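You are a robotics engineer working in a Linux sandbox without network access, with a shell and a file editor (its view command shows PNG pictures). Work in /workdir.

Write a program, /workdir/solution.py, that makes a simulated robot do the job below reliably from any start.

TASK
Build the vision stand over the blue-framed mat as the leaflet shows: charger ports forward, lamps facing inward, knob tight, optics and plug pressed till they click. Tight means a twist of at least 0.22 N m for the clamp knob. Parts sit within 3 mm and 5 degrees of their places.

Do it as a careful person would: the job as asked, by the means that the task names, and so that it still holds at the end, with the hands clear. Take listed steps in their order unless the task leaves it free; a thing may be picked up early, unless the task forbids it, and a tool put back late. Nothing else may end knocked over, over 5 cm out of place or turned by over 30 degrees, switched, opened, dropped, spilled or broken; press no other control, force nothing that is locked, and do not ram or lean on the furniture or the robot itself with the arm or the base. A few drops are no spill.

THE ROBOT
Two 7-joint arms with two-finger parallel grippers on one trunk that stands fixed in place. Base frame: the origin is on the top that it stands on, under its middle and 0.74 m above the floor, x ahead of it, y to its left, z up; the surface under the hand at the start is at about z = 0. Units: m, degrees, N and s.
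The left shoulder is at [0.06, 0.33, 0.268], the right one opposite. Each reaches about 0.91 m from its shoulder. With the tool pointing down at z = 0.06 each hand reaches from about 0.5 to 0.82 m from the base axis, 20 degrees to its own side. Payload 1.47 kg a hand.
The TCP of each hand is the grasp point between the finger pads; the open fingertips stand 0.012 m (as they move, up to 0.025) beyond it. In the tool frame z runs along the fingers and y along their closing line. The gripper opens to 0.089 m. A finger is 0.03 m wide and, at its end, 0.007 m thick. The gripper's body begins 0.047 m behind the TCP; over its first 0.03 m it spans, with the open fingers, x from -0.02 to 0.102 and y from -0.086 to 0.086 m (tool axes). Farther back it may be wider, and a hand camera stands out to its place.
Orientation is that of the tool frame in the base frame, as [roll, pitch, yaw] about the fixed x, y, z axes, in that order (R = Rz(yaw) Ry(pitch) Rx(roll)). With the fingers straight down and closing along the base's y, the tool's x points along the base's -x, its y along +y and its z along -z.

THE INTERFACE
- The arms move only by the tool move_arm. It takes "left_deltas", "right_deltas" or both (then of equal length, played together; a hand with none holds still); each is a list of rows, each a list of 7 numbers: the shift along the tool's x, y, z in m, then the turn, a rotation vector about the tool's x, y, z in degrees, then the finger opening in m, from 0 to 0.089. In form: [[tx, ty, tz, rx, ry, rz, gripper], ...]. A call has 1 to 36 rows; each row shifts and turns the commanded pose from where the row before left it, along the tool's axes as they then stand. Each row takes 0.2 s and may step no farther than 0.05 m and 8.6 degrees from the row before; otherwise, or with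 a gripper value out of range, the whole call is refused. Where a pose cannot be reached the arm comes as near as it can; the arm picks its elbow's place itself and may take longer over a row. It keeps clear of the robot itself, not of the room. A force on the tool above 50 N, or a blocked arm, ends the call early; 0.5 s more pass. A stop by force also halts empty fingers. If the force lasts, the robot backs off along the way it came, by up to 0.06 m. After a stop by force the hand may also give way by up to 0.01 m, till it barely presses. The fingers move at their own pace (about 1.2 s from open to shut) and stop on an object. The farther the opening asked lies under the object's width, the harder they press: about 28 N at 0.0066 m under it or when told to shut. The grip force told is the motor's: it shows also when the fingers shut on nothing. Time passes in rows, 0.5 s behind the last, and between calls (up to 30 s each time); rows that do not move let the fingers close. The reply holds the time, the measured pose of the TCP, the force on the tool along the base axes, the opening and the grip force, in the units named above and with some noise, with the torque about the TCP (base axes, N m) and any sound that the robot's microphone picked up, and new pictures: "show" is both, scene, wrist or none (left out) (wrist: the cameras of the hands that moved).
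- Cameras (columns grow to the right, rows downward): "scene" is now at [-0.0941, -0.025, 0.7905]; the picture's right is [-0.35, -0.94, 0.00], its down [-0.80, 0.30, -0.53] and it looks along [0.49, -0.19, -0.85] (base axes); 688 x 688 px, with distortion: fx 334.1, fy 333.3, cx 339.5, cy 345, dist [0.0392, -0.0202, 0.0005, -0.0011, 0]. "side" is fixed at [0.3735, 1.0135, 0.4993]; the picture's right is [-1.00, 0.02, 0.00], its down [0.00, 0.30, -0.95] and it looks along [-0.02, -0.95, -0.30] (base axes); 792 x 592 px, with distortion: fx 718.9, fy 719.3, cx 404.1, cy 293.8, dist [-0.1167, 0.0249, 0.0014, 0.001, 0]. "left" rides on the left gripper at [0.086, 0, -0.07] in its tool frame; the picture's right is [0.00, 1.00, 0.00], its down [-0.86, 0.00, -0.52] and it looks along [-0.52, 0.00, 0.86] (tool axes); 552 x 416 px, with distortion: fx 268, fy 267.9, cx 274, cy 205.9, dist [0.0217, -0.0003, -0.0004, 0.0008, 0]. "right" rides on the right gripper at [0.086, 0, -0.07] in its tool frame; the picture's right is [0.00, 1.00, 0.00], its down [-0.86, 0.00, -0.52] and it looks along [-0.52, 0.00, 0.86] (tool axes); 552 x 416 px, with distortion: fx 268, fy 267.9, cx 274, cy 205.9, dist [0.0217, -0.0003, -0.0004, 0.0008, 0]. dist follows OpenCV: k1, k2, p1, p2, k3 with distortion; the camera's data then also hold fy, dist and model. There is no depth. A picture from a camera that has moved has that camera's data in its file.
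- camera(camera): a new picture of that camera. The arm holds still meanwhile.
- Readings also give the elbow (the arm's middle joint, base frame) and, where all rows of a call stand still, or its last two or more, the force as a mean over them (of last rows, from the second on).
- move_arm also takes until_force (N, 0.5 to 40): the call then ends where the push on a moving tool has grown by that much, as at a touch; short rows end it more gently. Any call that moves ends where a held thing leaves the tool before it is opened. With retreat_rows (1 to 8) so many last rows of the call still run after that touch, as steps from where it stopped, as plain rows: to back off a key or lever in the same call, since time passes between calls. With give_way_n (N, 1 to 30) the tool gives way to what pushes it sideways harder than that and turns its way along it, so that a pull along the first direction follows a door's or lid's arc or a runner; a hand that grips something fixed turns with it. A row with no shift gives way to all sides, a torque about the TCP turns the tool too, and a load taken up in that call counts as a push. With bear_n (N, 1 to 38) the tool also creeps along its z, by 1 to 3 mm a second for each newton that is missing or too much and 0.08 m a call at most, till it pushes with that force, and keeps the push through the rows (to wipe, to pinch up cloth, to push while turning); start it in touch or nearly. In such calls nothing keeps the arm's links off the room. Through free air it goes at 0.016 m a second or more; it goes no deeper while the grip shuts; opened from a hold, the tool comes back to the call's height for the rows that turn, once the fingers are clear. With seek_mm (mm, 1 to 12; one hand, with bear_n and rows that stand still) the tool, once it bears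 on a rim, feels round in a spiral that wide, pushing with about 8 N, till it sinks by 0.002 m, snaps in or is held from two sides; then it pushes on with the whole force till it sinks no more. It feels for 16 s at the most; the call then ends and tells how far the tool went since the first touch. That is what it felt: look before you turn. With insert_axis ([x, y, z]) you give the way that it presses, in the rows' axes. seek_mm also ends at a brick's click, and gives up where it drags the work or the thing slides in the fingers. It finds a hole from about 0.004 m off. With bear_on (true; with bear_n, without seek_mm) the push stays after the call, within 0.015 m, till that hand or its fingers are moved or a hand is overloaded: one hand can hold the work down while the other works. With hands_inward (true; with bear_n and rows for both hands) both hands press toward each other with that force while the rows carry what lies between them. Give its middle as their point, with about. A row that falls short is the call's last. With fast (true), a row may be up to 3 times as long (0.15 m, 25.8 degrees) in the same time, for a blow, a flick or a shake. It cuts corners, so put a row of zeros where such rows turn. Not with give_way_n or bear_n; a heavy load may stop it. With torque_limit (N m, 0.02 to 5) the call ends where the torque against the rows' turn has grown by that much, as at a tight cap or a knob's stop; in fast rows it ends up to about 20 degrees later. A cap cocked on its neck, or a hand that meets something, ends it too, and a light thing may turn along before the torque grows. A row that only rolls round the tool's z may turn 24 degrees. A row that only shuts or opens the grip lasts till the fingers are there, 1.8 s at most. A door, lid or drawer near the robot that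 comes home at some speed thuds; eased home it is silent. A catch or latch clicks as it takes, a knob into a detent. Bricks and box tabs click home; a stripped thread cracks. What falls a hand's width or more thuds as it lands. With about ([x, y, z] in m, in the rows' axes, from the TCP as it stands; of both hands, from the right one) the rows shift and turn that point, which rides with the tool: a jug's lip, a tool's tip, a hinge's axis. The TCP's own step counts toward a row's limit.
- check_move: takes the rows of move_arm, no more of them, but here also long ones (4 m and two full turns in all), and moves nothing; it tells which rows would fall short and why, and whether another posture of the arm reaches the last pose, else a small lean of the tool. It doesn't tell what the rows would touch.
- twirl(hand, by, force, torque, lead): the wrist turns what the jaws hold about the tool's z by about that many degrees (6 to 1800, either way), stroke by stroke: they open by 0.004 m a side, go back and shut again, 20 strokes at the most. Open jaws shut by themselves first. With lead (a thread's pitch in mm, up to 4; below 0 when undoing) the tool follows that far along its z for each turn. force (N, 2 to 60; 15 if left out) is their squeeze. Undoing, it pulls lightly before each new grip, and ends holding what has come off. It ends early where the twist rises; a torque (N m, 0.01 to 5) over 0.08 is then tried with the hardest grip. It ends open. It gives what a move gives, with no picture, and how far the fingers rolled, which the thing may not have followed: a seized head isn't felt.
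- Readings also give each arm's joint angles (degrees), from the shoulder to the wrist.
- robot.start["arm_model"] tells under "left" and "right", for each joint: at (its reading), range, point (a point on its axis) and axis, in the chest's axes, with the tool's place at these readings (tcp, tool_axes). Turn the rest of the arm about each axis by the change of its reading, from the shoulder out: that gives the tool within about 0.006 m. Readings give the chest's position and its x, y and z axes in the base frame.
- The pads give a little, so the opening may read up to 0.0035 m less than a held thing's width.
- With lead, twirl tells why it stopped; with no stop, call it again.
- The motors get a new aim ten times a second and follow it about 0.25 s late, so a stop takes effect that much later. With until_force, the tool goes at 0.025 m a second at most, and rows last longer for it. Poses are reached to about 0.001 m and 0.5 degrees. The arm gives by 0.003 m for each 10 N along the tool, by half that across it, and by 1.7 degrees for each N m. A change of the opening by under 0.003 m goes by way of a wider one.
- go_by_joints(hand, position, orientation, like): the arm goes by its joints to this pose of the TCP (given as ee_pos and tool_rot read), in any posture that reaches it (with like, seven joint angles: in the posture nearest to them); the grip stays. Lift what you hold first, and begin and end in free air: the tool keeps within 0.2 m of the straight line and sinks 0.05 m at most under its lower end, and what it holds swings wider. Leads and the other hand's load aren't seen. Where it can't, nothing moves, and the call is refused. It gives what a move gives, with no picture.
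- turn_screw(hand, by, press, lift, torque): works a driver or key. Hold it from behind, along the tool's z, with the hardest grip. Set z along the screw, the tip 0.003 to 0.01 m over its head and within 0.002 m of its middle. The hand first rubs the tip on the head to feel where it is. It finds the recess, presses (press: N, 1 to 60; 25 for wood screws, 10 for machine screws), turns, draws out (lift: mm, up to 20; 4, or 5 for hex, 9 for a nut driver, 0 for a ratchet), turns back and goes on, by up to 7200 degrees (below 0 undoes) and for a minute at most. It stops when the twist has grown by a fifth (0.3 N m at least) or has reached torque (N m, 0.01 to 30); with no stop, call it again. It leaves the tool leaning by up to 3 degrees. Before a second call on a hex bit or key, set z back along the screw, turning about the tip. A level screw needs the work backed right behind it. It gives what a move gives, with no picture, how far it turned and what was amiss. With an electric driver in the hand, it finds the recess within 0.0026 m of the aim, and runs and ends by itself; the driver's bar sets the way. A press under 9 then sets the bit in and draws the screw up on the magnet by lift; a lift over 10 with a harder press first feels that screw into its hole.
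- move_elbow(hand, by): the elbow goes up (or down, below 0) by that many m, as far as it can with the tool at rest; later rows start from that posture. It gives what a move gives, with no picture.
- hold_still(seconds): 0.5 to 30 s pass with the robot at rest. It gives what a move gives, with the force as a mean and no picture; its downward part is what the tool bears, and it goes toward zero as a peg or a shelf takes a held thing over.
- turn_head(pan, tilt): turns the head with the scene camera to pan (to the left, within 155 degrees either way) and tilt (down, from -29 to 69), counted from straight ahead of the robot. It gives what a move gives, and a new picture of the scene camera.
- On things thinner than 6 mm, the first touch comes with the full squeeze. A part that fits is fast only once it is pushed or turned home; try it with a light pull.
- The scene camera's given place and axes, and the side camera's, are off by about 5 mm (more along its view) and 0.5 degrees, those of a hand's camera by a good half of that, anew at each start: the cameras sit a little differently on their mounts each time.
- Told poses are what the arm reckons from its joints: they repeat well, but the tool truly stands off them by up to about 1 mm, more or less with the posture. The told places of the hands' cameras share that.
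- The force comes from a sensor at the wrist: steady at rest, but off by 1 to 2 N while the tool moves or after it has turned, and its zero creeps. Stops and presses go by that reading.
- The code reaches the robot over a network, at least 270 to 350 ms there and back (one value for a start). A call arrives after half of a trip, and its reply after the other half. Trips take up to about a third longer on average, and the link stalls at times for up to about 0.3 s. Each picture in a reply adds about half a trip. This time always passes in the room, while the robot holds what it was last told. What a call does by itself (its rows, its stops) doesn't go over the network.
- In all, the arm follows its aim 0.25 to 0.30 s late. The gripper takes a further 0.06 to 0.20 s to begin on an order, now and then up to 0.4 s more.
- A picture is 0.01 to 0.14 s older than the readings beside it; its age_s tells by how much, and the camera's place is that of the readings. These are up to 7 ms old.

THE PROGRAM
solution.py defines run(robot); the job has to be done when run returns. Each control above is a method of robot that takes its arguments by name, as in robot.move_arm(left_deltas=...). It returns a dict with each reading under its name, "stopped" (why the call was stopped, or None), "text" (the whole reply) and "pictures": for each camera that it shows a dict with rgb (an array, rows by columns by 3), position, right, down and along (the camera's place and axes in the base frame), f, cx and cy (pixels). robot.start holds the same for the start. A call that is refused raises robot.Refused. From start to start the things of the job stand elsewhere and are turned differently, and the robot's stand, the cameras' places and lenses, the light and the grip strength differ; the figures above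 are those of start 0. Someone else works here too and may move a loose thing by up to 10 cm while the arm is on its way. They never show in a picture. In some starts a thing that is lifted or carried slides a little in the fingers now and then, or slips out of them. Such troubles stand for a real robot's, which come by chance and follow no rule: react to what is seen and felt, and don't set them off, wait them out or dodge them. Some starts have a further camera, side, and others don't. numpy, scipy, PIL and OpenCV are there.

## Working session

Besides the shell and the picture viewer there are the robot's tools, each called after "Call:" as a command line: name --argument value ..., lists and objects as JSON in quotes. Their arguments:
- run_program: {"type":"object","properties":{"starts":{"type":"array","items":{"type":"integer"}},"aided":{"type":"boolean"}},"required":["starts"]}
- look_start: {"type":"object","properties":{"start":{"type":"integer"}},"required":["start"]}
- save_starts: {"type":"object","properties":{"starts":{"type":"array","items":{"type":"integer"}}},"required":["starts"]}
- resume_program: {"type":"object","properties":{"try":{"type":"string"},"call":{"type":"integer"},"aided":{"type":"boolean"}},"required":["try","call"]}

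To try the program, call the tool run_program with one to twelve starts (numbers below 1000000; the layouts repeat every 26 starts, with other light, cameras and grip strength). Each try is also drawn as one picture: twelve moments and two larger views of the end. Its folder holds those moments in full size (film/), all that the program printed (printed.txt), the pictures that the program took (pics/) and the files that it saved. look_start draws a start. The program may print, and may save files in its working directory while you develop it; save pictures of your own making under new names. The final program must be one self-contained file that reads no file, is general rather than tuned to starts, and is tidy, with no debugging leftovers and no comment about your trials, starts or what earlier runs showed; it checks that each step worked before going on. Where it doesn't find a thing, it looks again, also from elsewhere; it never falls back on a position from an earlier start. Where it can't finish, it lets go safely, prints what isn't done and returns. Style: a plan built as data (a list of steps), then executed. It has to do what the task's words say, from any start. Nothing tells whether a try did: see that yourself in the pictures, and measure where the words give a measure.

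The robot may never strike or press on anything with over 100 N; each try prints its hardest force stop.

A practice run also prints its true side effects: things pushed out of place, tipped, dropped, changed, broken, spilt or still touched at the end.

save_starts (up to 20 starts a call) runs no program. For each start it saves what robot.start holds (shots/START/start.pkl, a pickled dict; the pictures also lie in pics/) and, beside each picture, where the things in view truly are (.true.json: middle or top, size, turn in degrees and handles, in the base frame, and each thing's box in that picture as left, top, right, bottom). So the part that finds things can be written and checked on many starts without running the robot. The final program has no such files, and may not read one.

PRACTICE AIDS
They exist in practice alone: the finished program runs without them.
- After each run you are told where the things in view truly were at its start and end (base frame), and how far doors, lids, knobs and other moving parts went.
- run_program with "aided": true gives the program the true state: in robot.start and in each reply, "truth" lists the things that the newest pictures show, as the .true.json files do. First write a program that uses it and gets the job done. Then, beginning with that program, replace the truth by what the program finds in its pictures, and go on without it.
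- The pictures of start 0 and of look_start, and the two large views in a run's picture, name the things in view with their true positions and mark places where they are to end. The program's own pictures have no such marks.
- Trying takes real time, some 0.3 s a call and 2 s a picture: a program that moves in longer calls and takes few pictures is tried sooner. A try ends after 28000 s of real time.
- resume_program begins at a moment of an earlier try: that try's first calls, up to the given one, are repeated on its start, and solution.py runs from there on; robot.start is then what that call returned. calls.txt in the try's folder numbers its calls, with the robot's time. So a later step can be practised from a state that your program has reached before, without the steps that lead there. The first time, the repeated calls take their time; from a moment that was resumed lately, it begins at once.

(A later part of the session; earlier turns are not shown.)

```bash
cd /workdir && cat src/46_find.py src/35_parts.py src/36_kit.py
```

```text
LEAST_RATING, SURE = 0.2, 0.33


@dataclass(eq=False)
class Part(Body):
    """A part as it was seen, how well the pictures bore it out, and those pictures."""
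    kind: Kind
    rating: float = 1.0
    pictures: tuple = ()
    studied: bool = False

    @property
    def tilt(self):
        return float(angle_between(self.T[:3, 2], EZ))

    @property
    def top_side(self):
        """The normal, in the part's axes, of that side of it which is most nearly on top."""
        up = self.T[2, :3]
        return unit(up * (abs(up) == abs(up).max() if self.kind.sides or abs(up[2]) > 0.75 else [1, 1, 0]))

    @property
    def level(self):
        return angle_between(self.top_side, self.T[2, :3]) < 1

    def at(self, T):
        return replace(self, T=T)

    def off(self, T):
        """By what distance and angle the part is off that pose, as far as its symmetry lets one tell."""
        period = 360 / self.kind.sides if self.kind.sides else 1e-3
        spin = heading((inverse(T) @ self.T)[:, 0]) % period
        return (np.linalg.norm(self.middle - self.at(T).middle),
                max(angle_between(self.T[:3, 2], T[:3, 2]), min(spin, period - spin)))

    def collides(self, bodies):
        return any(np.mean(a.distance(b.cloud) < MM) > 0.3
                   for body in self.beside(bodies, 0) for a, b in ((self, body), (body, self)))

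    def hover(self, bodies):
        """How far the part would drop till it met the table or one of the bodies; below zero if sunk in."""
        points, graze = self.cloud, 1.5 * MM
        drops = np.arange(-5 * MM, points[:, 2].min(), 0.5 * MM)
        met = np.zeros(len(drops), bool)
        for body in self.beside(bodies, 0.01):
            met |= np.mean(body.distance(points - (drops[:, None, None] + graze) * EZ) < -graze, 1) > 0.01
        return drops[met][0] * (not met[0]) if met.any() else points[:, 2].min()


def best_views(points, pictures, others, count=5):
    """The nearest pictures that show most of the points."""
    points = points[::len(points) // 25 + 1]
    nearest = sorted(pictures, key=lambda picture: np.linalg.norm(picture.eye - points.mean(0)))
    return list(itertools.islice((p for p in nearest if p.shows(points, others).mean() > 0.4), count))


def rated(part, pictures, others):
    colour = stencil_of(part.shape).match(part.T[None], pictures)[0][0]
    edges = edge_support(part, pictures, others)
    sunk = [-body.distance(part.cloud).min() for body in part.beside(others, 0)
            if part.tilt > 1 or body.shape is not RACK]
    rests = ramp(max([abs(part.hover(others))] + sunk), 6 * MM, 2 * MM)
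    return replace(part, rating=np.sqrt(colour) * edges * rests, pictures=tuple(pictures))


def levelled(part):
    """The part turned about its middle till its top side is level."""
    up = part.T[2, :3]
    square = turn(unit(np.cross(part.top_side, up)), angle_between(part.top_side, up))
    return part.at(part.T @ pose(part.shape.middle) @ square @ pose(-part.shape.middle))


def settle(part, pictures, others):
    """The part's pose made exact by the edges in the pictures that show it best."""
    def resting(part):
        return part.at(shift(z=-part.hover(others)) @ part.T)

    pictures, others = best_views(part.cloud, pictures, others), part.beside(others, 0.12)
    options = [replace(part, rating=0.0)]
    if len(pictures) > 1:
        if part.tilt > 1:
            part = part.at(fit(part, pictures, (2, 2, 2, 9, 9, 9), others, (4, 3, 2, 2), search=8))
            options.append(rated(part, pictures, others))
            part = levelled(part)
        part = resting(part.at(fit(part, pictures, (3, 3, 3, 0, 0, 7), others, (3,), search=10)))
        options.append(rated(part.at(fit(part, pictures, (3, 3, 0.3, 0, 0, 8), others)), pictures, others))
    return max(options, key=lambda option: option.rating * (1 if option.level else 0.8))


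def evidence(part, pictures, others):
    """How much more of the part's edges and prints the pictures bear out than they deny."""
    length, _, _, found = edge_hits(part, pictures, others)
    total = length @ (found - 0.3)
    for prism, picture in itertools.product(part.shape.prints, pictures):
        points, normals, _ = (values[prism.holds(part.shape.skin[0])] for values in part.shape.skin)
        weights = np.sum(unit(apply(inverse(part.T), picture.eye) - points) * normals, 1) - 0.15
        seen = (weights > 0) & picture.shows(apply(part.T, points), others)
        columns, rows = np.round(picture.project(points[seen], part.T)).astype(int).T
        total += 2 * weights[seen] @ (picture.colours[COLOURS.index(prism.colour), rows, columns] / 255 - 0.25)
    return total


def oriented(part, pictures, others):
    """The part in that one of the turns with the same outline which suits its edges and its prints best."""
    def turned(T, axis, angle):
        return T @ pose(part.shape.middle) @ turn(axis, angle) @ pose(-part.shape.middle)

    pictures, others = best_views(part.cloud, pictures, others), part.beside(others, 0.12)
    if part.kind not in TWO_FACED or not pictures:
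        return part
    ways = 2 if np.ptp((part.shape.high - part.shape.low)[:2]) < 5 * MM else 1
    fits = [fit(part.at(turned(part.T, EZ, angle)), pictures, (2, 2, 0.3, 0, 0, 3), others, search=6)
            for angle in (0, 90)[:ways]]
    options = [(evidence(part.at(turned(turned(T, EZ, half), EX, over)), pictures, others), 90 * quarter + half, over)
               for quarter, T in enumerate(fits) for half in (0, 180)[:2 // part.kind.sides] for over in (0, 180)[:ways]]
    log('oriented', [round(o[0]) for o in options])
    _, angle, over = max(options)
    return part.at(turned(turned(part.T, EZ, angle), EX, over))


def supports(point, bodies):
    """The heights at which a part near the point may rest."""
    raised = any(body.distance(np.r_[point[:2], DECK / 2][None])[0] < 5 * MM for body in bodies)
    return (0, DECK / 3, DECK) if raised else (0,)


def sightings(kind, pictures, places, others, upright):
    """The best guesses at where a part of this kind stands upright, or lies in some other way."""
    stencil, middle, size = stencil_of(kind.shape), kind.patch.mean(0), np.ptp(kind.patch, axis=0)
    attitudes = kind.attitudes([0] if upright else [50, 90, 120, 180]) @ pose(-middle)
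    pattern = np.vstack([apply(T, kind.patch[::len(attitudes)]) for T in attitudes])
    reach = 2 * MM + size.max() / 10
    offsets = lattice((-reach, -reach), (reach + MM, reach + MM), reach / (1 + reach // 0.006)) if upright else [0]
    spots = []
    for support in (0, DECK):
        heights = support + (middle[2] if upright else size.min() / 2)
        heights = heights + size[2] * (np.linspace(-0.4, 0.4, 6) if upright and size[2] > 0.05 else np.zeros(1))
        some = colour_spots(pictures, kind.colour, heights, pattern, places)
        spots.extend(some[np.all([body.distance(some) > 2 * MM for body in others], 0)][:14 if upright else 8])
    starts = []
    for spot in thinned(np.reshape(spots, (-1, 3)), 0.012):
        if near := best_views(spot + 4 * MM * directions(9), pictures, others, 4):
            poses = np.vstack([pose(spot + offset) @ attitudes for offset in offsets])
            poses = np.vstack([stencil.standing(poses, support) for support in supports(spot, others)])
            scores = stencil.scores(poses, near)
            starts.append((scores.max(), poses[np.argsort(-scores)[:3 if upright else 8]], near))
    spread = (3, 3, 1.5, 0, 0, 8) if upright else (2.5, 2.5, 0.7, 9, 9, 14)
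    guesses = [guess for _, poses, near in sorted(starts, key=lambda start: -start[0])[:7]
               for guess in zip(*stencil.climb(poses, near, spread, rounds=7, tries=30))]
    found = []
    for T, score in sorted(guesses, key=lambda guess: -guess[1]):
        part = Part(kind.shape, T, kind)
        twins = sum(np.linalg.norm(part.middle - other.middle) < 0.01 for other in found)
        if score > 0.3 and len(found) < 5 and twins < 2 and not part.collides(others):
            found.append(settle(part, pictures, others))
    return found


def find_parts(kinds, pictures, places, others, mistakes=()):
    """The parts of these kinds that the pictures show at the places, apart from the other bodies.

    A guess counts for less where an earlier one has turned out to be a mistake.
    """
    def guess(kind, others, upright):
        for part in sightings(kind, pictures, places, others, upright):
            doubts = sum(old.kind is kind and part.off(old.T)[0] < 8 * MM for old in mistakes)
            yield replace(part, rating=part.rating * 0.75 ** doubts)

    def choose(least):
        chosen = []
        for part in sorted(guesses, key=lambda part: -part.rating * (1 if part.tilt < 1 else 0.8)):
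            wanted = kinds.count(part.kind) > sum(other.kind is part.kind for other in chosen)
            if wanted and part.rating > least and not part.collides(chosen):
                chosen.append(part)
        return chosen

    guesses = [part for kind in Counter(kinds) for part in guess(kind, others, True)]
    sure = choose(0.55)
    for kind in Counter(kinds) - Counter(part.kind for part in sure):
        guesses += [*guess(kind, others + sure, False), *(guess(kind, others + sure, True) if sure else ())]
    return choose(LEAST_RATING)


# ---------------------------------------------------------------- the kit

DECK = 16 * MM
PEG_HOLES = {'black': (62, -62), 'yellow': (62, 62), 'green': (-62, -62), 'red': (-62, 62)}
PLATE = Shape(
    Prism((239.6, 219.6), -16, -0.5, 'grey', (25, 0), 5),
    Prism((112, 112), -0.2, 0, 'blue'), Prism((68, 68), -0.2, 0),
    *(rod(20.8, -0.2, 0, colour, at) for colour, at in PEG_HOLES.items()),
    *(rod(9, -13, 0, at=at) for at in PEG_HOLES.values()),
    Prism((17.2, 11.2), -13, -0.5, at=(0, 93)), Prism((17.2, 11.2), -13, -0.5, at=(0, -93)),
    Prism((47.6, 53.6), -0.5, 41.5, 'dark', (113, 0)), Prism((31, 31), -0.5, 40, at=(113, 0)),
    Prism((34, 34), 39.5, 41.5, at=(113, 0)),
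    rod(6, -0.5, 4.5, 'any', (18, 0)), rod(6, -0.5, 4.5, 'any', (-18, 0)), spacing=3)

# The furniture of the workplace, in the base plate's frame: x away from the robot, origin on the mat.
LEAFLET = Shape(Prism((310, 420), -30, 0, 'any'), spacing=5)
RACK = Shape(Prism((240, 88), 0, 14, 'any', corner=5), spacing=4)
FURNITURE = [
    (RACK, shift(-0.005, 0.19, -DECK)),
    (LEAFLET, shift(0.202, 0, -DECK) @ turn(EY, -60.5) @ shift(0.155)),
    (Shape(Prism((60, 400), 0, 130, 'any'), spacing=8), shift(0.335, 0, -DECK)),
    (Shape(Prism((130, 300), 0, 60, 'any', (-120, 50)), Prism((180, 400), 0, 70, 'any'),
           Prism((130, 360), 0, 180, 'any', (20, 20)), Prism((80, 360), 0, 320, 'any', (50, 20)), spacing=8),
     shift(0.3, 0.59, -DECK)),
]
WALL = shift(0.403) @ turn(EY, -90)
BERTH = np.array([-0.012, 0, 0.008])  # Kept from the leaflets, on top of the usual gaps, when passing them.
TABLE_LOW, TABLE_HIGH = np.array([-0.39, -0.335]), np.array([0.39, 0.48])


@dataclass(eq=False)
class Kind:
    """A kind of part. Its shape stands on z = 0, turned as it is in the finished stand."""
    name: str
    colour: str
    sides: int  # In how many turns about its upright axis it is the same; 0 if it is round.
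    handle: Prism  # Where the pads may bear on it.
    shape: Shape

    @cached_property
    def patch(self):
        """The points that show the kind's colour."""
        points, normals, colours = self.shape.skin
        return points[(colours == self.colour) & (normals[:, 2] > -0.5)]

    def attitudes(self, tilts):
        """Rotations that cover the ways in which the part can lie at these tilts."""
        step = 15 if self.shape.radius > 0.035 else 30
        period = 360 // self.sides if self.sides else 1
        return np.array([turn(EZ, yaw) @ turn(EY, tilt) @ turn(EZ, roll) for tilt in tilts
                         for yaw in range(0, 360 if tilt % 180 else period, step)
                         for roll in range(0, period if tilt % 180 else 1, 30)])


PEGS = {colour: Kind(f'{colour} peg', colour, 0, rod(16, 12, 29.5), Shape(
    rod(8, 0, 12, 'grey'), rod(16, 12, 29.5, colour), spacing=1.5)) for colour in PEG_HOLES}
NEST = Kind('part nest', 'dark', 2, Prism((62, 60), 0, 16), Shape(
    Prism((62, 60), 0, 16, 'dark'), Prism((53, 55), 8, 16), rod(8.2, 0, 8, at=(18, 0)), rod(8.2, 0, 8, at=(-18, 0))))
CHARGER = Kind('charger', 'white', 1, Prism((50, 52), 4, 30, corner=7), Shape(
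    Prism((50, 52), 0, 4, 'grey', corner=7), Prism((50, 52), 4, 26.5, 'blue', corner=7),
    Prism((50, 52), 26.5, 30, 'white', corner=7),
    prints=[Prism((6, 30), 29, 31, 'print', (3, 0)), Prism((4, 16), 29, 31, 'print', (-7, 0)),
            *(Prism((2, 8), 6, 21, 'print', (-25, y)) for y in (-10, 10))]))
LAMP_WINDOW = Prism((47, 0.4), 43.7, 60.3, 'grey', (0, 7.9))
LAMP = Kind('side lamp', 'orange', 1, Prism((54, 16), 40.3, 63.7, corner=1.5), Shape(
    Prism((16, 10), 0, 12, 'any'), Prism((20, 13.6), 12, 40.6, 'dark', corner=1),
    Prism((53.8, 15.6), 40.6, 63.3, 'orange', corner=1.5), LAMP_WINDOW, prints=[LAMP_WINDOW]))
COLUMN = Kind('column', 'line', 4, Prism((30, 30), 100, 129.7), Shape(
    Prism((30, 30), 0, 129.7, 'grey'), Prism((30.2, 6), 2, 128, 'line'), Prism((6, 30.2), 2, 128, 'line'),
    Prism((20, 20), 129.7, 146.5, 'grey'), rod(7.6, 146.5, 168.5, 'any')))
BOOM = Kind('camera arm', 'blue', 1, Prism((40, 39.4), 0, 11.2, at=(-40, 0)), Shape(
    Prism((65.4, 65.4), 0, 11.2, 'blue', (-113, 0)), Prism((61, 39.2), 0, 11.2, 'blue', (-50, 0)),
    Prism((39.4, 39.4), 0, 18.2, 'blue'), rod(51.6, 0, 11.2, at=(-113, 0)), rod(12.4, 0, 11.2, at=(-48, 0)),
    Prism((21.8, 21.8), 0, 18.2)))
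COLLAR = Kind('clamp collar', 'brass', 0, rod(26, 0, 10), Shape(
    rod(26, 0, 10, 'brass'), rod(9.2, 0, 10), rod(12.6, 0, 1), rod(12.6, 9, 10), spacing=1.5))
KNOB = Kind('clamp knob', 'red', 0, rod(34, 5, 22), Shape(
    rod(28, 0, 5, 'red'), rod(34, 5, 22, 'red'), rod(8.6, 0, 22), spacing=1.5))
PIN = Kind('purple pin', 'purple', 0, rod(17, 16, 37.5), Shape(
    rod(12, 0, 16, 'brass'), rod(17, 16, 24, 'purple'), rod(17, 24, 29, 'brass'), rod(17, 29, 37.5, 'purple'),
    spacing=1.5))
RING = Kind('ring light', 'white', 0, rod(58, 15.5, 27), Shape(
    rod(50, 0, 15.5, 'grey'), rod(58, 15.5, 18.5, 'grey'), rod(58, 18.5, 24, 'dark'), rod(58, 24, 27, 'white'),
    rod(31, 0, 27)))
LENS = Kind('lens', 'dark', 0, rod(36, 22, 36), Shape(
    rod(30, 0, 12, 'dark'), rod(30, 12, 14.5, 'grey'), rod(30, 14.5, 22, 'dark'), rod(36, 22, 36, 'dark'),
    rod(25, 36, 41.7, 'grey')))
CAMERA = Kind('camera', 'yellow', 0, rod(44, 6, 37), Shape(
    rod(44, 0, 6, 'dark'), rod(44, 6, 14, 'yellow'), rod(44, 14, 18, 'dark'), rod(44, 18, 37, 'yellow'),
    rod(11.5, 25, 37), rod(26, 0, 6)))
PLUG = Kind('radio plug', 'green', 0, rod(14, 19, 33), Shape(
    rod(10, 0, 9, 'grey'), rod(16, 9, 19, 'grey'), rod(14, 19, 33, 'green'), rod(10.4, 33, 35, 'green'), spacing=1.5))
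# The kinds whose outline does not tell which way round they are.
TWO_FACED = NEST, CHARGER, LAMP
# The kinds that make up the stack at the end of the camera arm.
OPTICS = RING, LENS, CAMERA, PLUG


# ---------------------------------------------------------------- the plan

@dataclass(eq=False)
class Step:
    """One step of the leaflet: a part goes straight down to its seat on its host."""
    kind: Kind
    host: Kind | None  # None is the base plate.
    seat: tuple  # x, y and z in mm, then the turn in degrees, in the host's frame.
    depth: float  # How many mm above its seat the part can first meet the host.
    finish: str = 'rest'


PLAN = [
    *(Step(PEGS[colour], None, (*hole, -12, 0), 12) for colour, hole in PEG_HOLES.items()),
    Step(NEST, None, (0, 0, 0, 0), 4.5),
    Step(CHARGER, NEST, (0, 0, 8, 0), 8),
    Step(LAMP, None, (0, 93, -12, 180), 12),
    Step(LAMP, None, (0, -93, -12, 0), 12),
    Step(COLUMN, None, (113, 0, 0, 0), 41.5),
    Step(BOOM, COLUMN, (0, 0, 130, 0), 17),
    Step(COLLAR, COLUMN, (0, 0, 149, 0), 20),
    Step(KNOB, COLUMN, (0, 0, 159, 0), 10, 'screw'),
    Step(PIN, BOOM, (-48, 0, -4, 0), 16, 'click'),
    Step(RING, BOOM, (-113, 0, -4.7, 0), 15.5, 'click'),
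    Step(LENS, RING, (0, 0, 5, 0), 22, 'click'),
    Step(CAMERA, LENS, (0, 0, 36, 0), 6, 'click'),
    Step(PLUG, CAMERA, (0, 0, 28, 0), 9, 'click'),
]
KIT = [step.kind for step in PLAN]
```

```bash
cd /workdir && cat src/70_grasp.py dev/spy.py
```

```text
# ---------------------------------------------------------------- choosing grasps

AZIMUTHS = range(0, 360, 15)
PITCHES = (0, 15, -15, 30, -30, 45, -45, 60, -60, 90, -90, 75, -75, 110, -110, 135, -135, 180)
# How far the pads sit aside of the handle's middle, and how far their tips pass it.
OFFSETS = np.mgrid[-0.015:0.0151:0.002 * 1.25, 0:1, -0.006:0.0201:0.002].reshape(3, -1).T
LEAST_GAP = 2.5 * MM
OVERTRAVEL = 2.5 * MM  # Left free under the fingers where they are to press a part in.
TABLE = Plane(shift(z=0.6 * MM))
KEEP_OUT = Shape(rod(140, 0, 200, 'any'), spacing=10)


def slackness(face):
    """For each of OFFSETS, how poorly a pad holds a face, whose points are given in the tool's axes."""
    x, _, z = np.moveaxis(face - OFFSETS[:, None], -1, 0)
    inside = np.min([PAD_WIDTH * MM / 2 - abs(x), -z, PAD_LENGTH * MM + z], 0)
    weights = ramp(inside, 0, MM) + 1e-9
    weights /= weights.sum(1, keepdims=True)
    spread = np.sqrt(np.maximum(weights @ np.sum(face ** 2, 1) - np.sum((weights @ face) ** 2, 1), 0))
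    cost = (2 * ramp(spread, 4.2 * MM, MM) + 1.5 * ramp(inside.max(1), 13 * MM, 3 * MM)
            + abs(OFFSETS[:, 0]) / 0.02 + abs(OFFSETS[:, 2] - 0.01) / 0.05)
    return np.where(inside.max(1) > 2.4 * MM, cost, np.inf)


@dataclass(frozen=True)
class Grasp:
    """A way to hold a kind of part by its handle: round its axis by the azimuth, leaning from it by the pitch."""
    kind: Kind
    azimuth: int
    pitch: int
    exact = True

    @property
    def width(self):
        return round(2 * self.kind.handle.half[int(self.azimuth % 180 == 0)], 4)

    @cache
    def frame(self):
        """The middle of what is held, with the tool's axes, in the part's frame."""
        handle = self.kind.handle
        return (shift(*handle.at, (handle.bottom + handle.top) / 2) @ turn(EZ, self.azimuth) @ DOWN
                @ turn(EY, self.pitch))

    def tool(self, offset=(0, 0, 0)):
        """The tool's pose in the part's frame."""
        return self.frame() @ pose(offset - tip_reach(self.width) * EZ)

    def twins(self):
        """The grasps that the part's symmetry makes the same as this one."""
        period = 360 // self.kind.sides if self.kind.sides else AZIMUTHS.step
        return [replace(self, azimuth=azimuth) for azimuth in range(self.azimuth % period, 360, period)]

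    def faces(self):
        handle = self.kind.handle
        flat, half = handle.half[int(self.azimuth % 180 != 0)] - handle.corner, (handle.top - handle.bottom) / 2
        face = np.mgrid[-flat:flat + 1e-6:MM, 0:1, -half:half + 1e-6:MM].reshape(3, -1).T
        return [apply(turn(EY, -self.pitch), face)]

    @lru_cache(600)
    def looseness(self):
        """For each of OFFSETS, how poorly the pads hold; infinite where the gripper is in the part's way."""
        clear = clearance(self.tool(), self.width + 2 * LEAST_GAP, Body(self.kind.shape, pose()), OFFSETS)
        return np.where(clear > 0, np.mean([slackness(face) for face in self.faces()], 0), np.inf)


@dataclass(frozen=True)
class Pinch(Grasp):
    """A hold from above on whatever the pads meet of a part. It may turn the part a little."""
    part: Body
    exact = False

    @cached_property
    def touch(self):
        """The frame of the hold, and the points that each pad meets first in that frame."""
        frame = (inverse(self.part.T) @ pose(self.part.cloud.mean(0)) @ turn(EZ, self.azimuth) @ DOWN
                 @ turn(EY, self.pitch))
        points = apply(inverse(frame), np.r_[self.kind.shape.skin[0], self.kind.shape.creases[0]])
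        points = points[abs(points[:, 0]) < PAD_WIDTH * MM / 2]
        faces = [points[side * points[:, 1] > np.max(side * points[:, 1]) - 1.5 * MM] for side in (1, -1)]
        middle = np.mean([face.mean(0) for face in faces], 0)
        return frame @ pose(middle), [(face - middle) * [1, 1, 0] for face in faces]

    @property
    def width(self):
        return round(2 * self.faces()[0][:, 1].max(), 3)

    def frame(self):
        return self.touch[0]

    def faces(self):
        return self.touch[1]

    def twins(self):
        return [self]


def grasps_of(part, yaw):
    kind = part.kind
    grasps = [Grasp(kind, azimuth, pitch) for pitch in PITCHES for azimuth in AZIMUTHS[::6 if kind.sides else 1]]
    pinches = [Pinch(kind, yaw + azimuth, pitch, Body(part.shape, part.T))
               for pitch in (0, 25, -25, 50, -50) for azimuth in range(0, 360, 15 if pitch else 10)]
    return grasps + [pinch for pinch in pinches if pinch.width < OPEN - 2 * LEAST_GAP]


@lru_cache(200)
def gripper_points(opening):
    """Points on the gripper, and how far each must keep off things."""
    fingers, whole = fingers_shape(opening).cloud, thinned(gripper_shape(opening).cloud, 8 * MM)
    points = np.r_[fingers[fingers[:, 2] > -0.025], whole[whole[:, 2] <= -0.025]]
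    return points, 0.8 * MM + 6 * MM * ramp(points[:, 2], 0, -0.07)


def clearance(tool, opening, body, offsets=np.zeros((1, 3))):
    """How much more room than it needs the gripper has from the body, at each offset of the tool."""
    points, margins = gripper_points(opening)
    points, offsets = apply(tool, points), offsets @ tool[:3, :3].T
    near = body.distance(points + offsets.mean(0)) - margins < 0.01 + np.linalg.norm(offsets - offsets.mean(0), axis=1).max()
    return np.min(body.distance(points[near] + offsets[:, None]) - margins[near], 1, initial=0.01)


class Clutter:
    """Points at which things of unknown kinds seem to be."""

    def __init__(self, points):
        self.tree = cKDTree(points)

    def distance(self, points):
        return self.tree.query(points, distance_upper_bound=0.05)[0] - 2 * MM


class Site:
    """A part where it is to be taken up or set down, with all that is round it."""
    exact, onward = True, 0.0

    def __init__(self, part, bodies, bench, cost=0.0):
        self.part, self.bench, self.cost = part, bench, cost
        self.room, self.clutter = bench.surroundings
        self.bodies = part.beside(bodies + [Body(KEEP_OUT, arm.foot.T) for arm in bench.arms], 0.2)
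        self.lean, self.crowding, self.paths, self.access = map(cache, (self.lean, self.crowding, self.paths, self.access))

    def lean(self, grasp):
        """How hard the tool's lean makes that grasp here."""
        _, across, along = self.part.T[2, :3] @ grasp.frame()[:3, :3]
        lean = np.degrees(np.arccos(np.clip(-along, -1, 1)))
        if lean > 66 or abs(across) > 0.65:
            return np.inf
        return (lean / 45) ** 2 + lean / 90 + 5 * abs(across) + 0.5 * (not grasp.exact)

    def tightness(self, tool, opening, offsets):
        """For each offset, how hard it is to keep the gripper clear; infinite where it is not."""
        cost = np.zeros(len(offsets))
        for body in (TABLE, self.room.wall, *self.bodies, self.clutter):
            free = np.isfinite(cost)
            if free.any():
                room = clearance(tool, opening, body, offsets[free])
                blocked = 4 if body is self.clutter else np.inf
                cost[free] += np.where(room > 0, ramp(room, 0.01, 0) ** 3, blocked)
        return cost

    def crowding(self, grasp):
        """For each of OFFSETS, how hard that grasp is here."""
        cost = grasp.twins()[0].looseness() / 2 + self.lean(grasp)
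        free = np.isfinite(cost)
        cost[free] += self.tightness(self.part.T @ grasp.tool(), grasp.width + 2 * LEAST_GAP, OFFSETS[free])
        return cost

    def opening(self, grasp, index):
        """How wide the fingers can open here."""
        openings = [round(min(grasp.width + 2 * gap, OPEN), 4) for gap in (0.007, 0.005, 0.0035, LEAST_GAP)]
        costs = [self.tightness(self.part.T @ grasp.tool(), opening, OFFSETS[[index]])[0] for opening in openings]
        return next(opening for opening, cost in zip(openings, costs) if cost <= costs[-1] + 0.3)

    def paths(self, grasp, index):
        """Ways from free air down to the grasp: straight, or slanting in toward the nearest arm's foot."""
        def path(slant):
            return [pose(lift * EZ + max(lift - 0.02, 0) * slant * unit(away)) @ tool for lift in lifts[::-1]]

        def clear(slant):
            offsets = (inverse(tool) @ path(slant))[:-1, :3, 3]
            swept = self.part.cloud[::5] + offsets[:-1, None] @ tool[:3, :3].T
            return all(clearance(tool, grasp.width + 2 * LEAST_GAP, body, offsets).min() > 0
                       and not (slant and body.distance(swept).min() < 3 * MM)
                       for body in (self.room.wall, *self.bodies))

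        tool = self.part.T @ grasp.tool(OFFSETS[index])
        away = self.bench.arms[0].from_foot(tool)
        lifts = np.arange(0, max(self.bench.floor(self.part) + 0.02 - self.part.cloud[:, 2].min(), 0.07) + 0.02, 0.02)
        slants = (0, 0.4, 0.9) if np.linalg.norm(away) > 0.15 else (0.7, 0.35, 0)
        return [path(slant) for slant in slants if clear(slant)]

    def access(self, arm, flip, grasp, index):
        """The arm's way down to the grasp: how awkward it is, and its poses."""
        for path in self.paths(grasp, index):
            for _, awkward in arm.postures(path, self.room, flip):
                return awkward, path
        return np.inf, None


class Seat(Site):
    """A part's place in the stand. With a lift, it is let go that far above it, once it has found the way in."""

    def __init__(self, step, part, bench, lift):
        cost = (1 if step.finish == 'rest' else 3) + lift / (2 * step.depth * MM) if lift else 0
        height = lift or -OVERTRAVEL * (step.finish == 'click')
        super().__init__(part.at(shift(z=height) @ bench.goal(step)), bench.others(part), bench, cost)
        self.step, self.lift = step, lift


class Spare(Site):
    """A free place, from which a part can be taken to one of its seats with another grasp.

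    With a lift, the part is let go that far above it.
    """

    def __init__(self, part, T, bench, seats, lift):
        moved = part.at(shift(z=lift) @ T)
        facing = max(unit(arm.foot.middle - moved.middle)[:2] @ T[:2, 2] for arm in bench.calibrated)
        super().__init__(moved, bench.others(part), bench, 4 + moved.tilt / 12 - 2 * facing + lift / (8 * MM))
        self.seats, self.exact = seats, angle_between(moved.top_side, part.top_side) > 1

    @cached_property
    def onward(self):
        """How much harder than allowed for it is to go on from here."""
        move = choose_move(self, self.seats, [], 4 + self.cost)
        return (max(move.cost + 1.5 - self.cost, 0) if move else 8) if self.seats else 0


def spares(part, bench, seats=()):
    """Sites at the roomiest places on the table or the plate, for the part as it lies or turned toward upright."""
    places = bench.table_points()
    places[:, 2] = DECK * (bench.plate.distance(places + DECK / 2 * EZ) < 0)
    taken = np.vstack([body.cloud for body in bench.others(bench.plate)]
                      + [bench.clutter(), apply(bench.plate.T, PLATE.creases[0][PLATE.creases[3] != 'blue'])])
    room = cKDTree(taken[:, :2]).query(places[:, :2])[0] - part.shape.radius
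    x, y, _ = apply(inverse(bench.plate.T), places).T
    reaches = np.array([np.linalg.norm(places - arm.foot.T[:3, 3], axis=1) for arm in bench.calibrated])
    merit = (np.where(places[:, 2] > 0, ramp(room, 0.005, 0.025), ramp(room, 0.01, 0.06))
             * ramp(x, -0.34, -0.26) * ramp(x, 0.2, 0.1) * ramp(y, -0.3, -0.22) * ramp(y, 0.42, 0.34)
             * np.sum(ramp(reaches, 0.2, 0.32) * ramp(reaches, 0.7, 0.6), 0) ** 0.5)
    sideways = [turn(EY, 90) @ turn(EZ, roll) for roll in range(0, 360 // (part.kind.sides or 4), 90)]
    attitudes = [pose(rotation=levelled(part).T[:3, :3])] + [pose()] * (part.tilt > 40) + sideways * (part.tilt > 130)
    sites = []
    for _ in range(3):
        place = places[merit.argmax()]
        if merit.max() > 0:
            merit = merit * (np.linalg.norm(places - place, axis=1) > 0.12)
            poses = [pose(place) @ turn(EZ, yaw) @ T @ pose(-part.shape.middle) for T in attitudes
                     for yaw in range(0, 360 if part.kind.sides or abs(T[2, 2]) < 0.9 else 1, 45)]
            sites += [Spare(part, T, bench, seats, lift * MM)
                      for T in stencil_of(part.shape).standing(np.array(poses), place[2])
                      for lift in ((0, 8, 16) if part.tilt > 130 and abs(T[2, 2]) < 0.1 else [0])]
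    return sites


@dataclass
class Move:
    """One arm takes a part from one site to another. The two grasps are the same to a symmetric part."""
    cost: float
    arm: Arm
    flip: int
    index: int
    source: Site
    take: Grasp
    target: Site
    give: Grasp

    @property
    def start(self):
        """The pose in which the tool takes hold."""
        return self.source.part.T @ self.take.tool(OFFSETS[self.index])


def choose_move(source, targets, failed, limit):
    """The easiest move from the source to one of the targets, or None.

    A move is chosen in stages, each of which turns a guessed cost into a known one. Every round takes the
    most hopeful move of each stage one stage further. The longer the search, the less it insists on the best.
    """
    def takes():
        for take in grasps_of(source.part, heading(source.bench.plate.T[:, 0])):
            yield source.lean(take) + min(target.cost for target in targets) + 2.2, gives(take)

    def gives(take):
        for target in targets:
            for give in take.twins() if take.exact or not target.exact else ():
                yield source.crowding(take).min() + target.lean(give) + target.cost + 1.7, hands(take, target, give)

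    def hands(take, target, give):
        costs = source.crowding(take) + target.crowding(give) + target.cost
        for arm, flip in itertools.product(source.bench.calibrated, (0, 1, -1)):
            move = Move(costs.min() + abs(flip), arm, flip, costs.argmin(), source, take, target, give)
            yield move.cost + 1.2, reaches(move, [(source, take), (target, give)])

    def reaches(move, ends):
        (site, grasp), *rest = ends
        tool = site.part.T @ grasp.tool(OFFSETS[move.index])
        move.cost += sum(weight for arm, T, weight in failed if arm is move.arm and close(tool, T, 0.02, 20))
        move.cost += site.access(move.arm, move.flip, grasp, move.index)[0]
        yield move.cost + 0.6 * len(rest), reaches(move, rest) if rest else sequel(move)

    def sequel(move):
        move.cost += move.target.onward
        yield move.cost, move

    queues, order = [[(0, 0, takes())] if targets else [], [], [], [], [], [], [(limit, 0, None)]], itertools.count(1)
    while True:
        effort = sum(site.access.cache_info().misses + site.crowding.cache_info().misses / 3
                     for site in (source, *targets))
        cost, _, best = queues[-1][0]
        bound = cost / (1 + effort / 500) if best else cost
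        if not any(queue and queue[0][0] < bound for queue in queues[:-1]):
            return best
        for queue, following in itertools.pairwise(queues):
            if queue and queue[0][0] < bound:
                for estimate, choice in heapq.heappop(queue)[2]:
                    heapq.heappush(following, (estimate, next(order), choice))


import time as _time, pickle as _pickle
np.set_printoptions(precision=2,suppress=True,linewidth=200)
_LOG=open('log.txt','w')
def log(*a): print(*a,file=_LOG,flush=True)
class Spy:
    def __init__(s,robot): s._r=robot; s.start=robot.start; s.Refused=robot.Refused; s.n=0; s.t0=_time.time(); s.truth=robot.start.get('truth'); s.last=robot.start; s.inside=0
    def __getattr__(s,name):
        def call(**kw):
            s.n+=1; t=_time.time()
            h=kw.get('hand') or kw.get('camera') or ('left' if 'left_deltas' in kw else 'right')
            opts={k:v for k,v in kw.items() if k not in('hand','camera','left_deltas','right_deltas','position','orientation','like')}
            rows=kw.get(h+'_deltas')
            head=f'  #{s.n} {name} {h[0]} '+(f'{len(rows)}r ' if rows else '')+(str(opts) if opts else '')
            try: o=getattr(s._r,name)(**kw)
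            except s.Refused as e: log(head,'REFUSED',np.array(kw.get('like',[])),e); s.n-=1; raise
            s.inside+=_time.time()-t
            if 'truth' in o and o['truth']: s.truth=o['truth']
            notes=[l for l in o['text'].split('\n') if not l.startswith(('left_','right_','chest','head','clock','left joints allow','right joints allow','truth','taken'))]
            if h+'_ee_pos' in o:
                s.last=o
                dq=' dq%.0f'%abs(np.array(kw['like'])-o[h+'_joint angles']).max()+' q'+str(np.round(o[h+'_joint angles']).astype(int)) if 'like' in kw else ''
                log(head,'t',o['clock'],'p',np.array(o[h+'_ee_pos'])*1000,'F',np.array(o[h+'_contact_force']),'M',np.array(o[h+'_ft_torque']),'w',round(o[h+'_gripper_width']*1000,1),o[h+'_grip_force'],dq,*notes)
            else: log(head,*[n[:300] for n in notes])
            return o
        return call
def slim(p):
    return dict(rgb=p.rgb,K=p.K,size=p.size,told=p.told,error=p.mount.error,spheres=p.spheres,hand=getattr(p,'hand',None),width=getattr(p,'width',None),tool=p.fingers.T if p.fingers else None,tag=getattr(p,'tag',None),q=getattr(p,'q',None),n=getattr(p,'n',None),extra=getattr(p,'extra',None))
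import traceback as _tb, cProfile as _cp, resource as _res
_PF=open('p.pks','wb'); _N=[0]
def dump(**d): _pickle.dump(d,_PF); _PF.flush()
_pic=Arm.picture
def _picture(self,*a,**k):
    p=_pic(self,*a,**k); p.hand=self.name; p.width=self.width; p.q=self.q; p.n=self.robot.n; p.id=_N[0]; _N[0]+=1; dump(**slim(p),truth=self.robot.truth); log('    pic',p.id); return p
Arm.picture=_picture
_cal=Bench.calibrate
def _calibrate(self,arm,pictures):
    ok=_cal(self,arm,pictures); dump(plate=self.plate.T,hand=arm.name,error=arm.mount.error); return ok
Bench.calibrate=_calibrate
def guarded(f):
    def run(robot):
        robot=Spy(robot); pr=_cp.Profile()
        if PROFILE: pr.enable()
        try: f(robot)
        except Exception as e: log(_tb.format_exc()); print('CRASH',repr(e)[:150])
        if PROFILE: pr.disable(); pr.dump_stats('prof')
        print(round(_time.time()-robot.t0),round(robot.inside),'cpu',round(_time.process_time()),'MB',_res.getrusage(0).ru_maxrss//1000,_time.strftime('%X'))
    return run
PROFILE=False
run=guarded(run)
def truth_near(robot,part):
    ts=[t for t in robot.truth or [] if part.kind.name.split()[-1] in t['name'].split()[-1]]
    if not ts: return ''
    t=min(ts,key=lambda t:np.linalg.norm(part.middle-t['centre'])); return 'TRUE',t['centre'],t['yaw'],t['tilt'],t['foot_top_z']
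def truth_in_hand(robot,held,arm):
    t=truth_near(robot,held)
    return t and ('TRUE',np.round((np.array(t[1])-held.middle)@arm.T[:3,:3]*1e3,1),t[3])
def note(picture,tag,part):
    dump(id=picture.id,tag=tag,extra=[(part.kind.name,part.T)]); return ''
```

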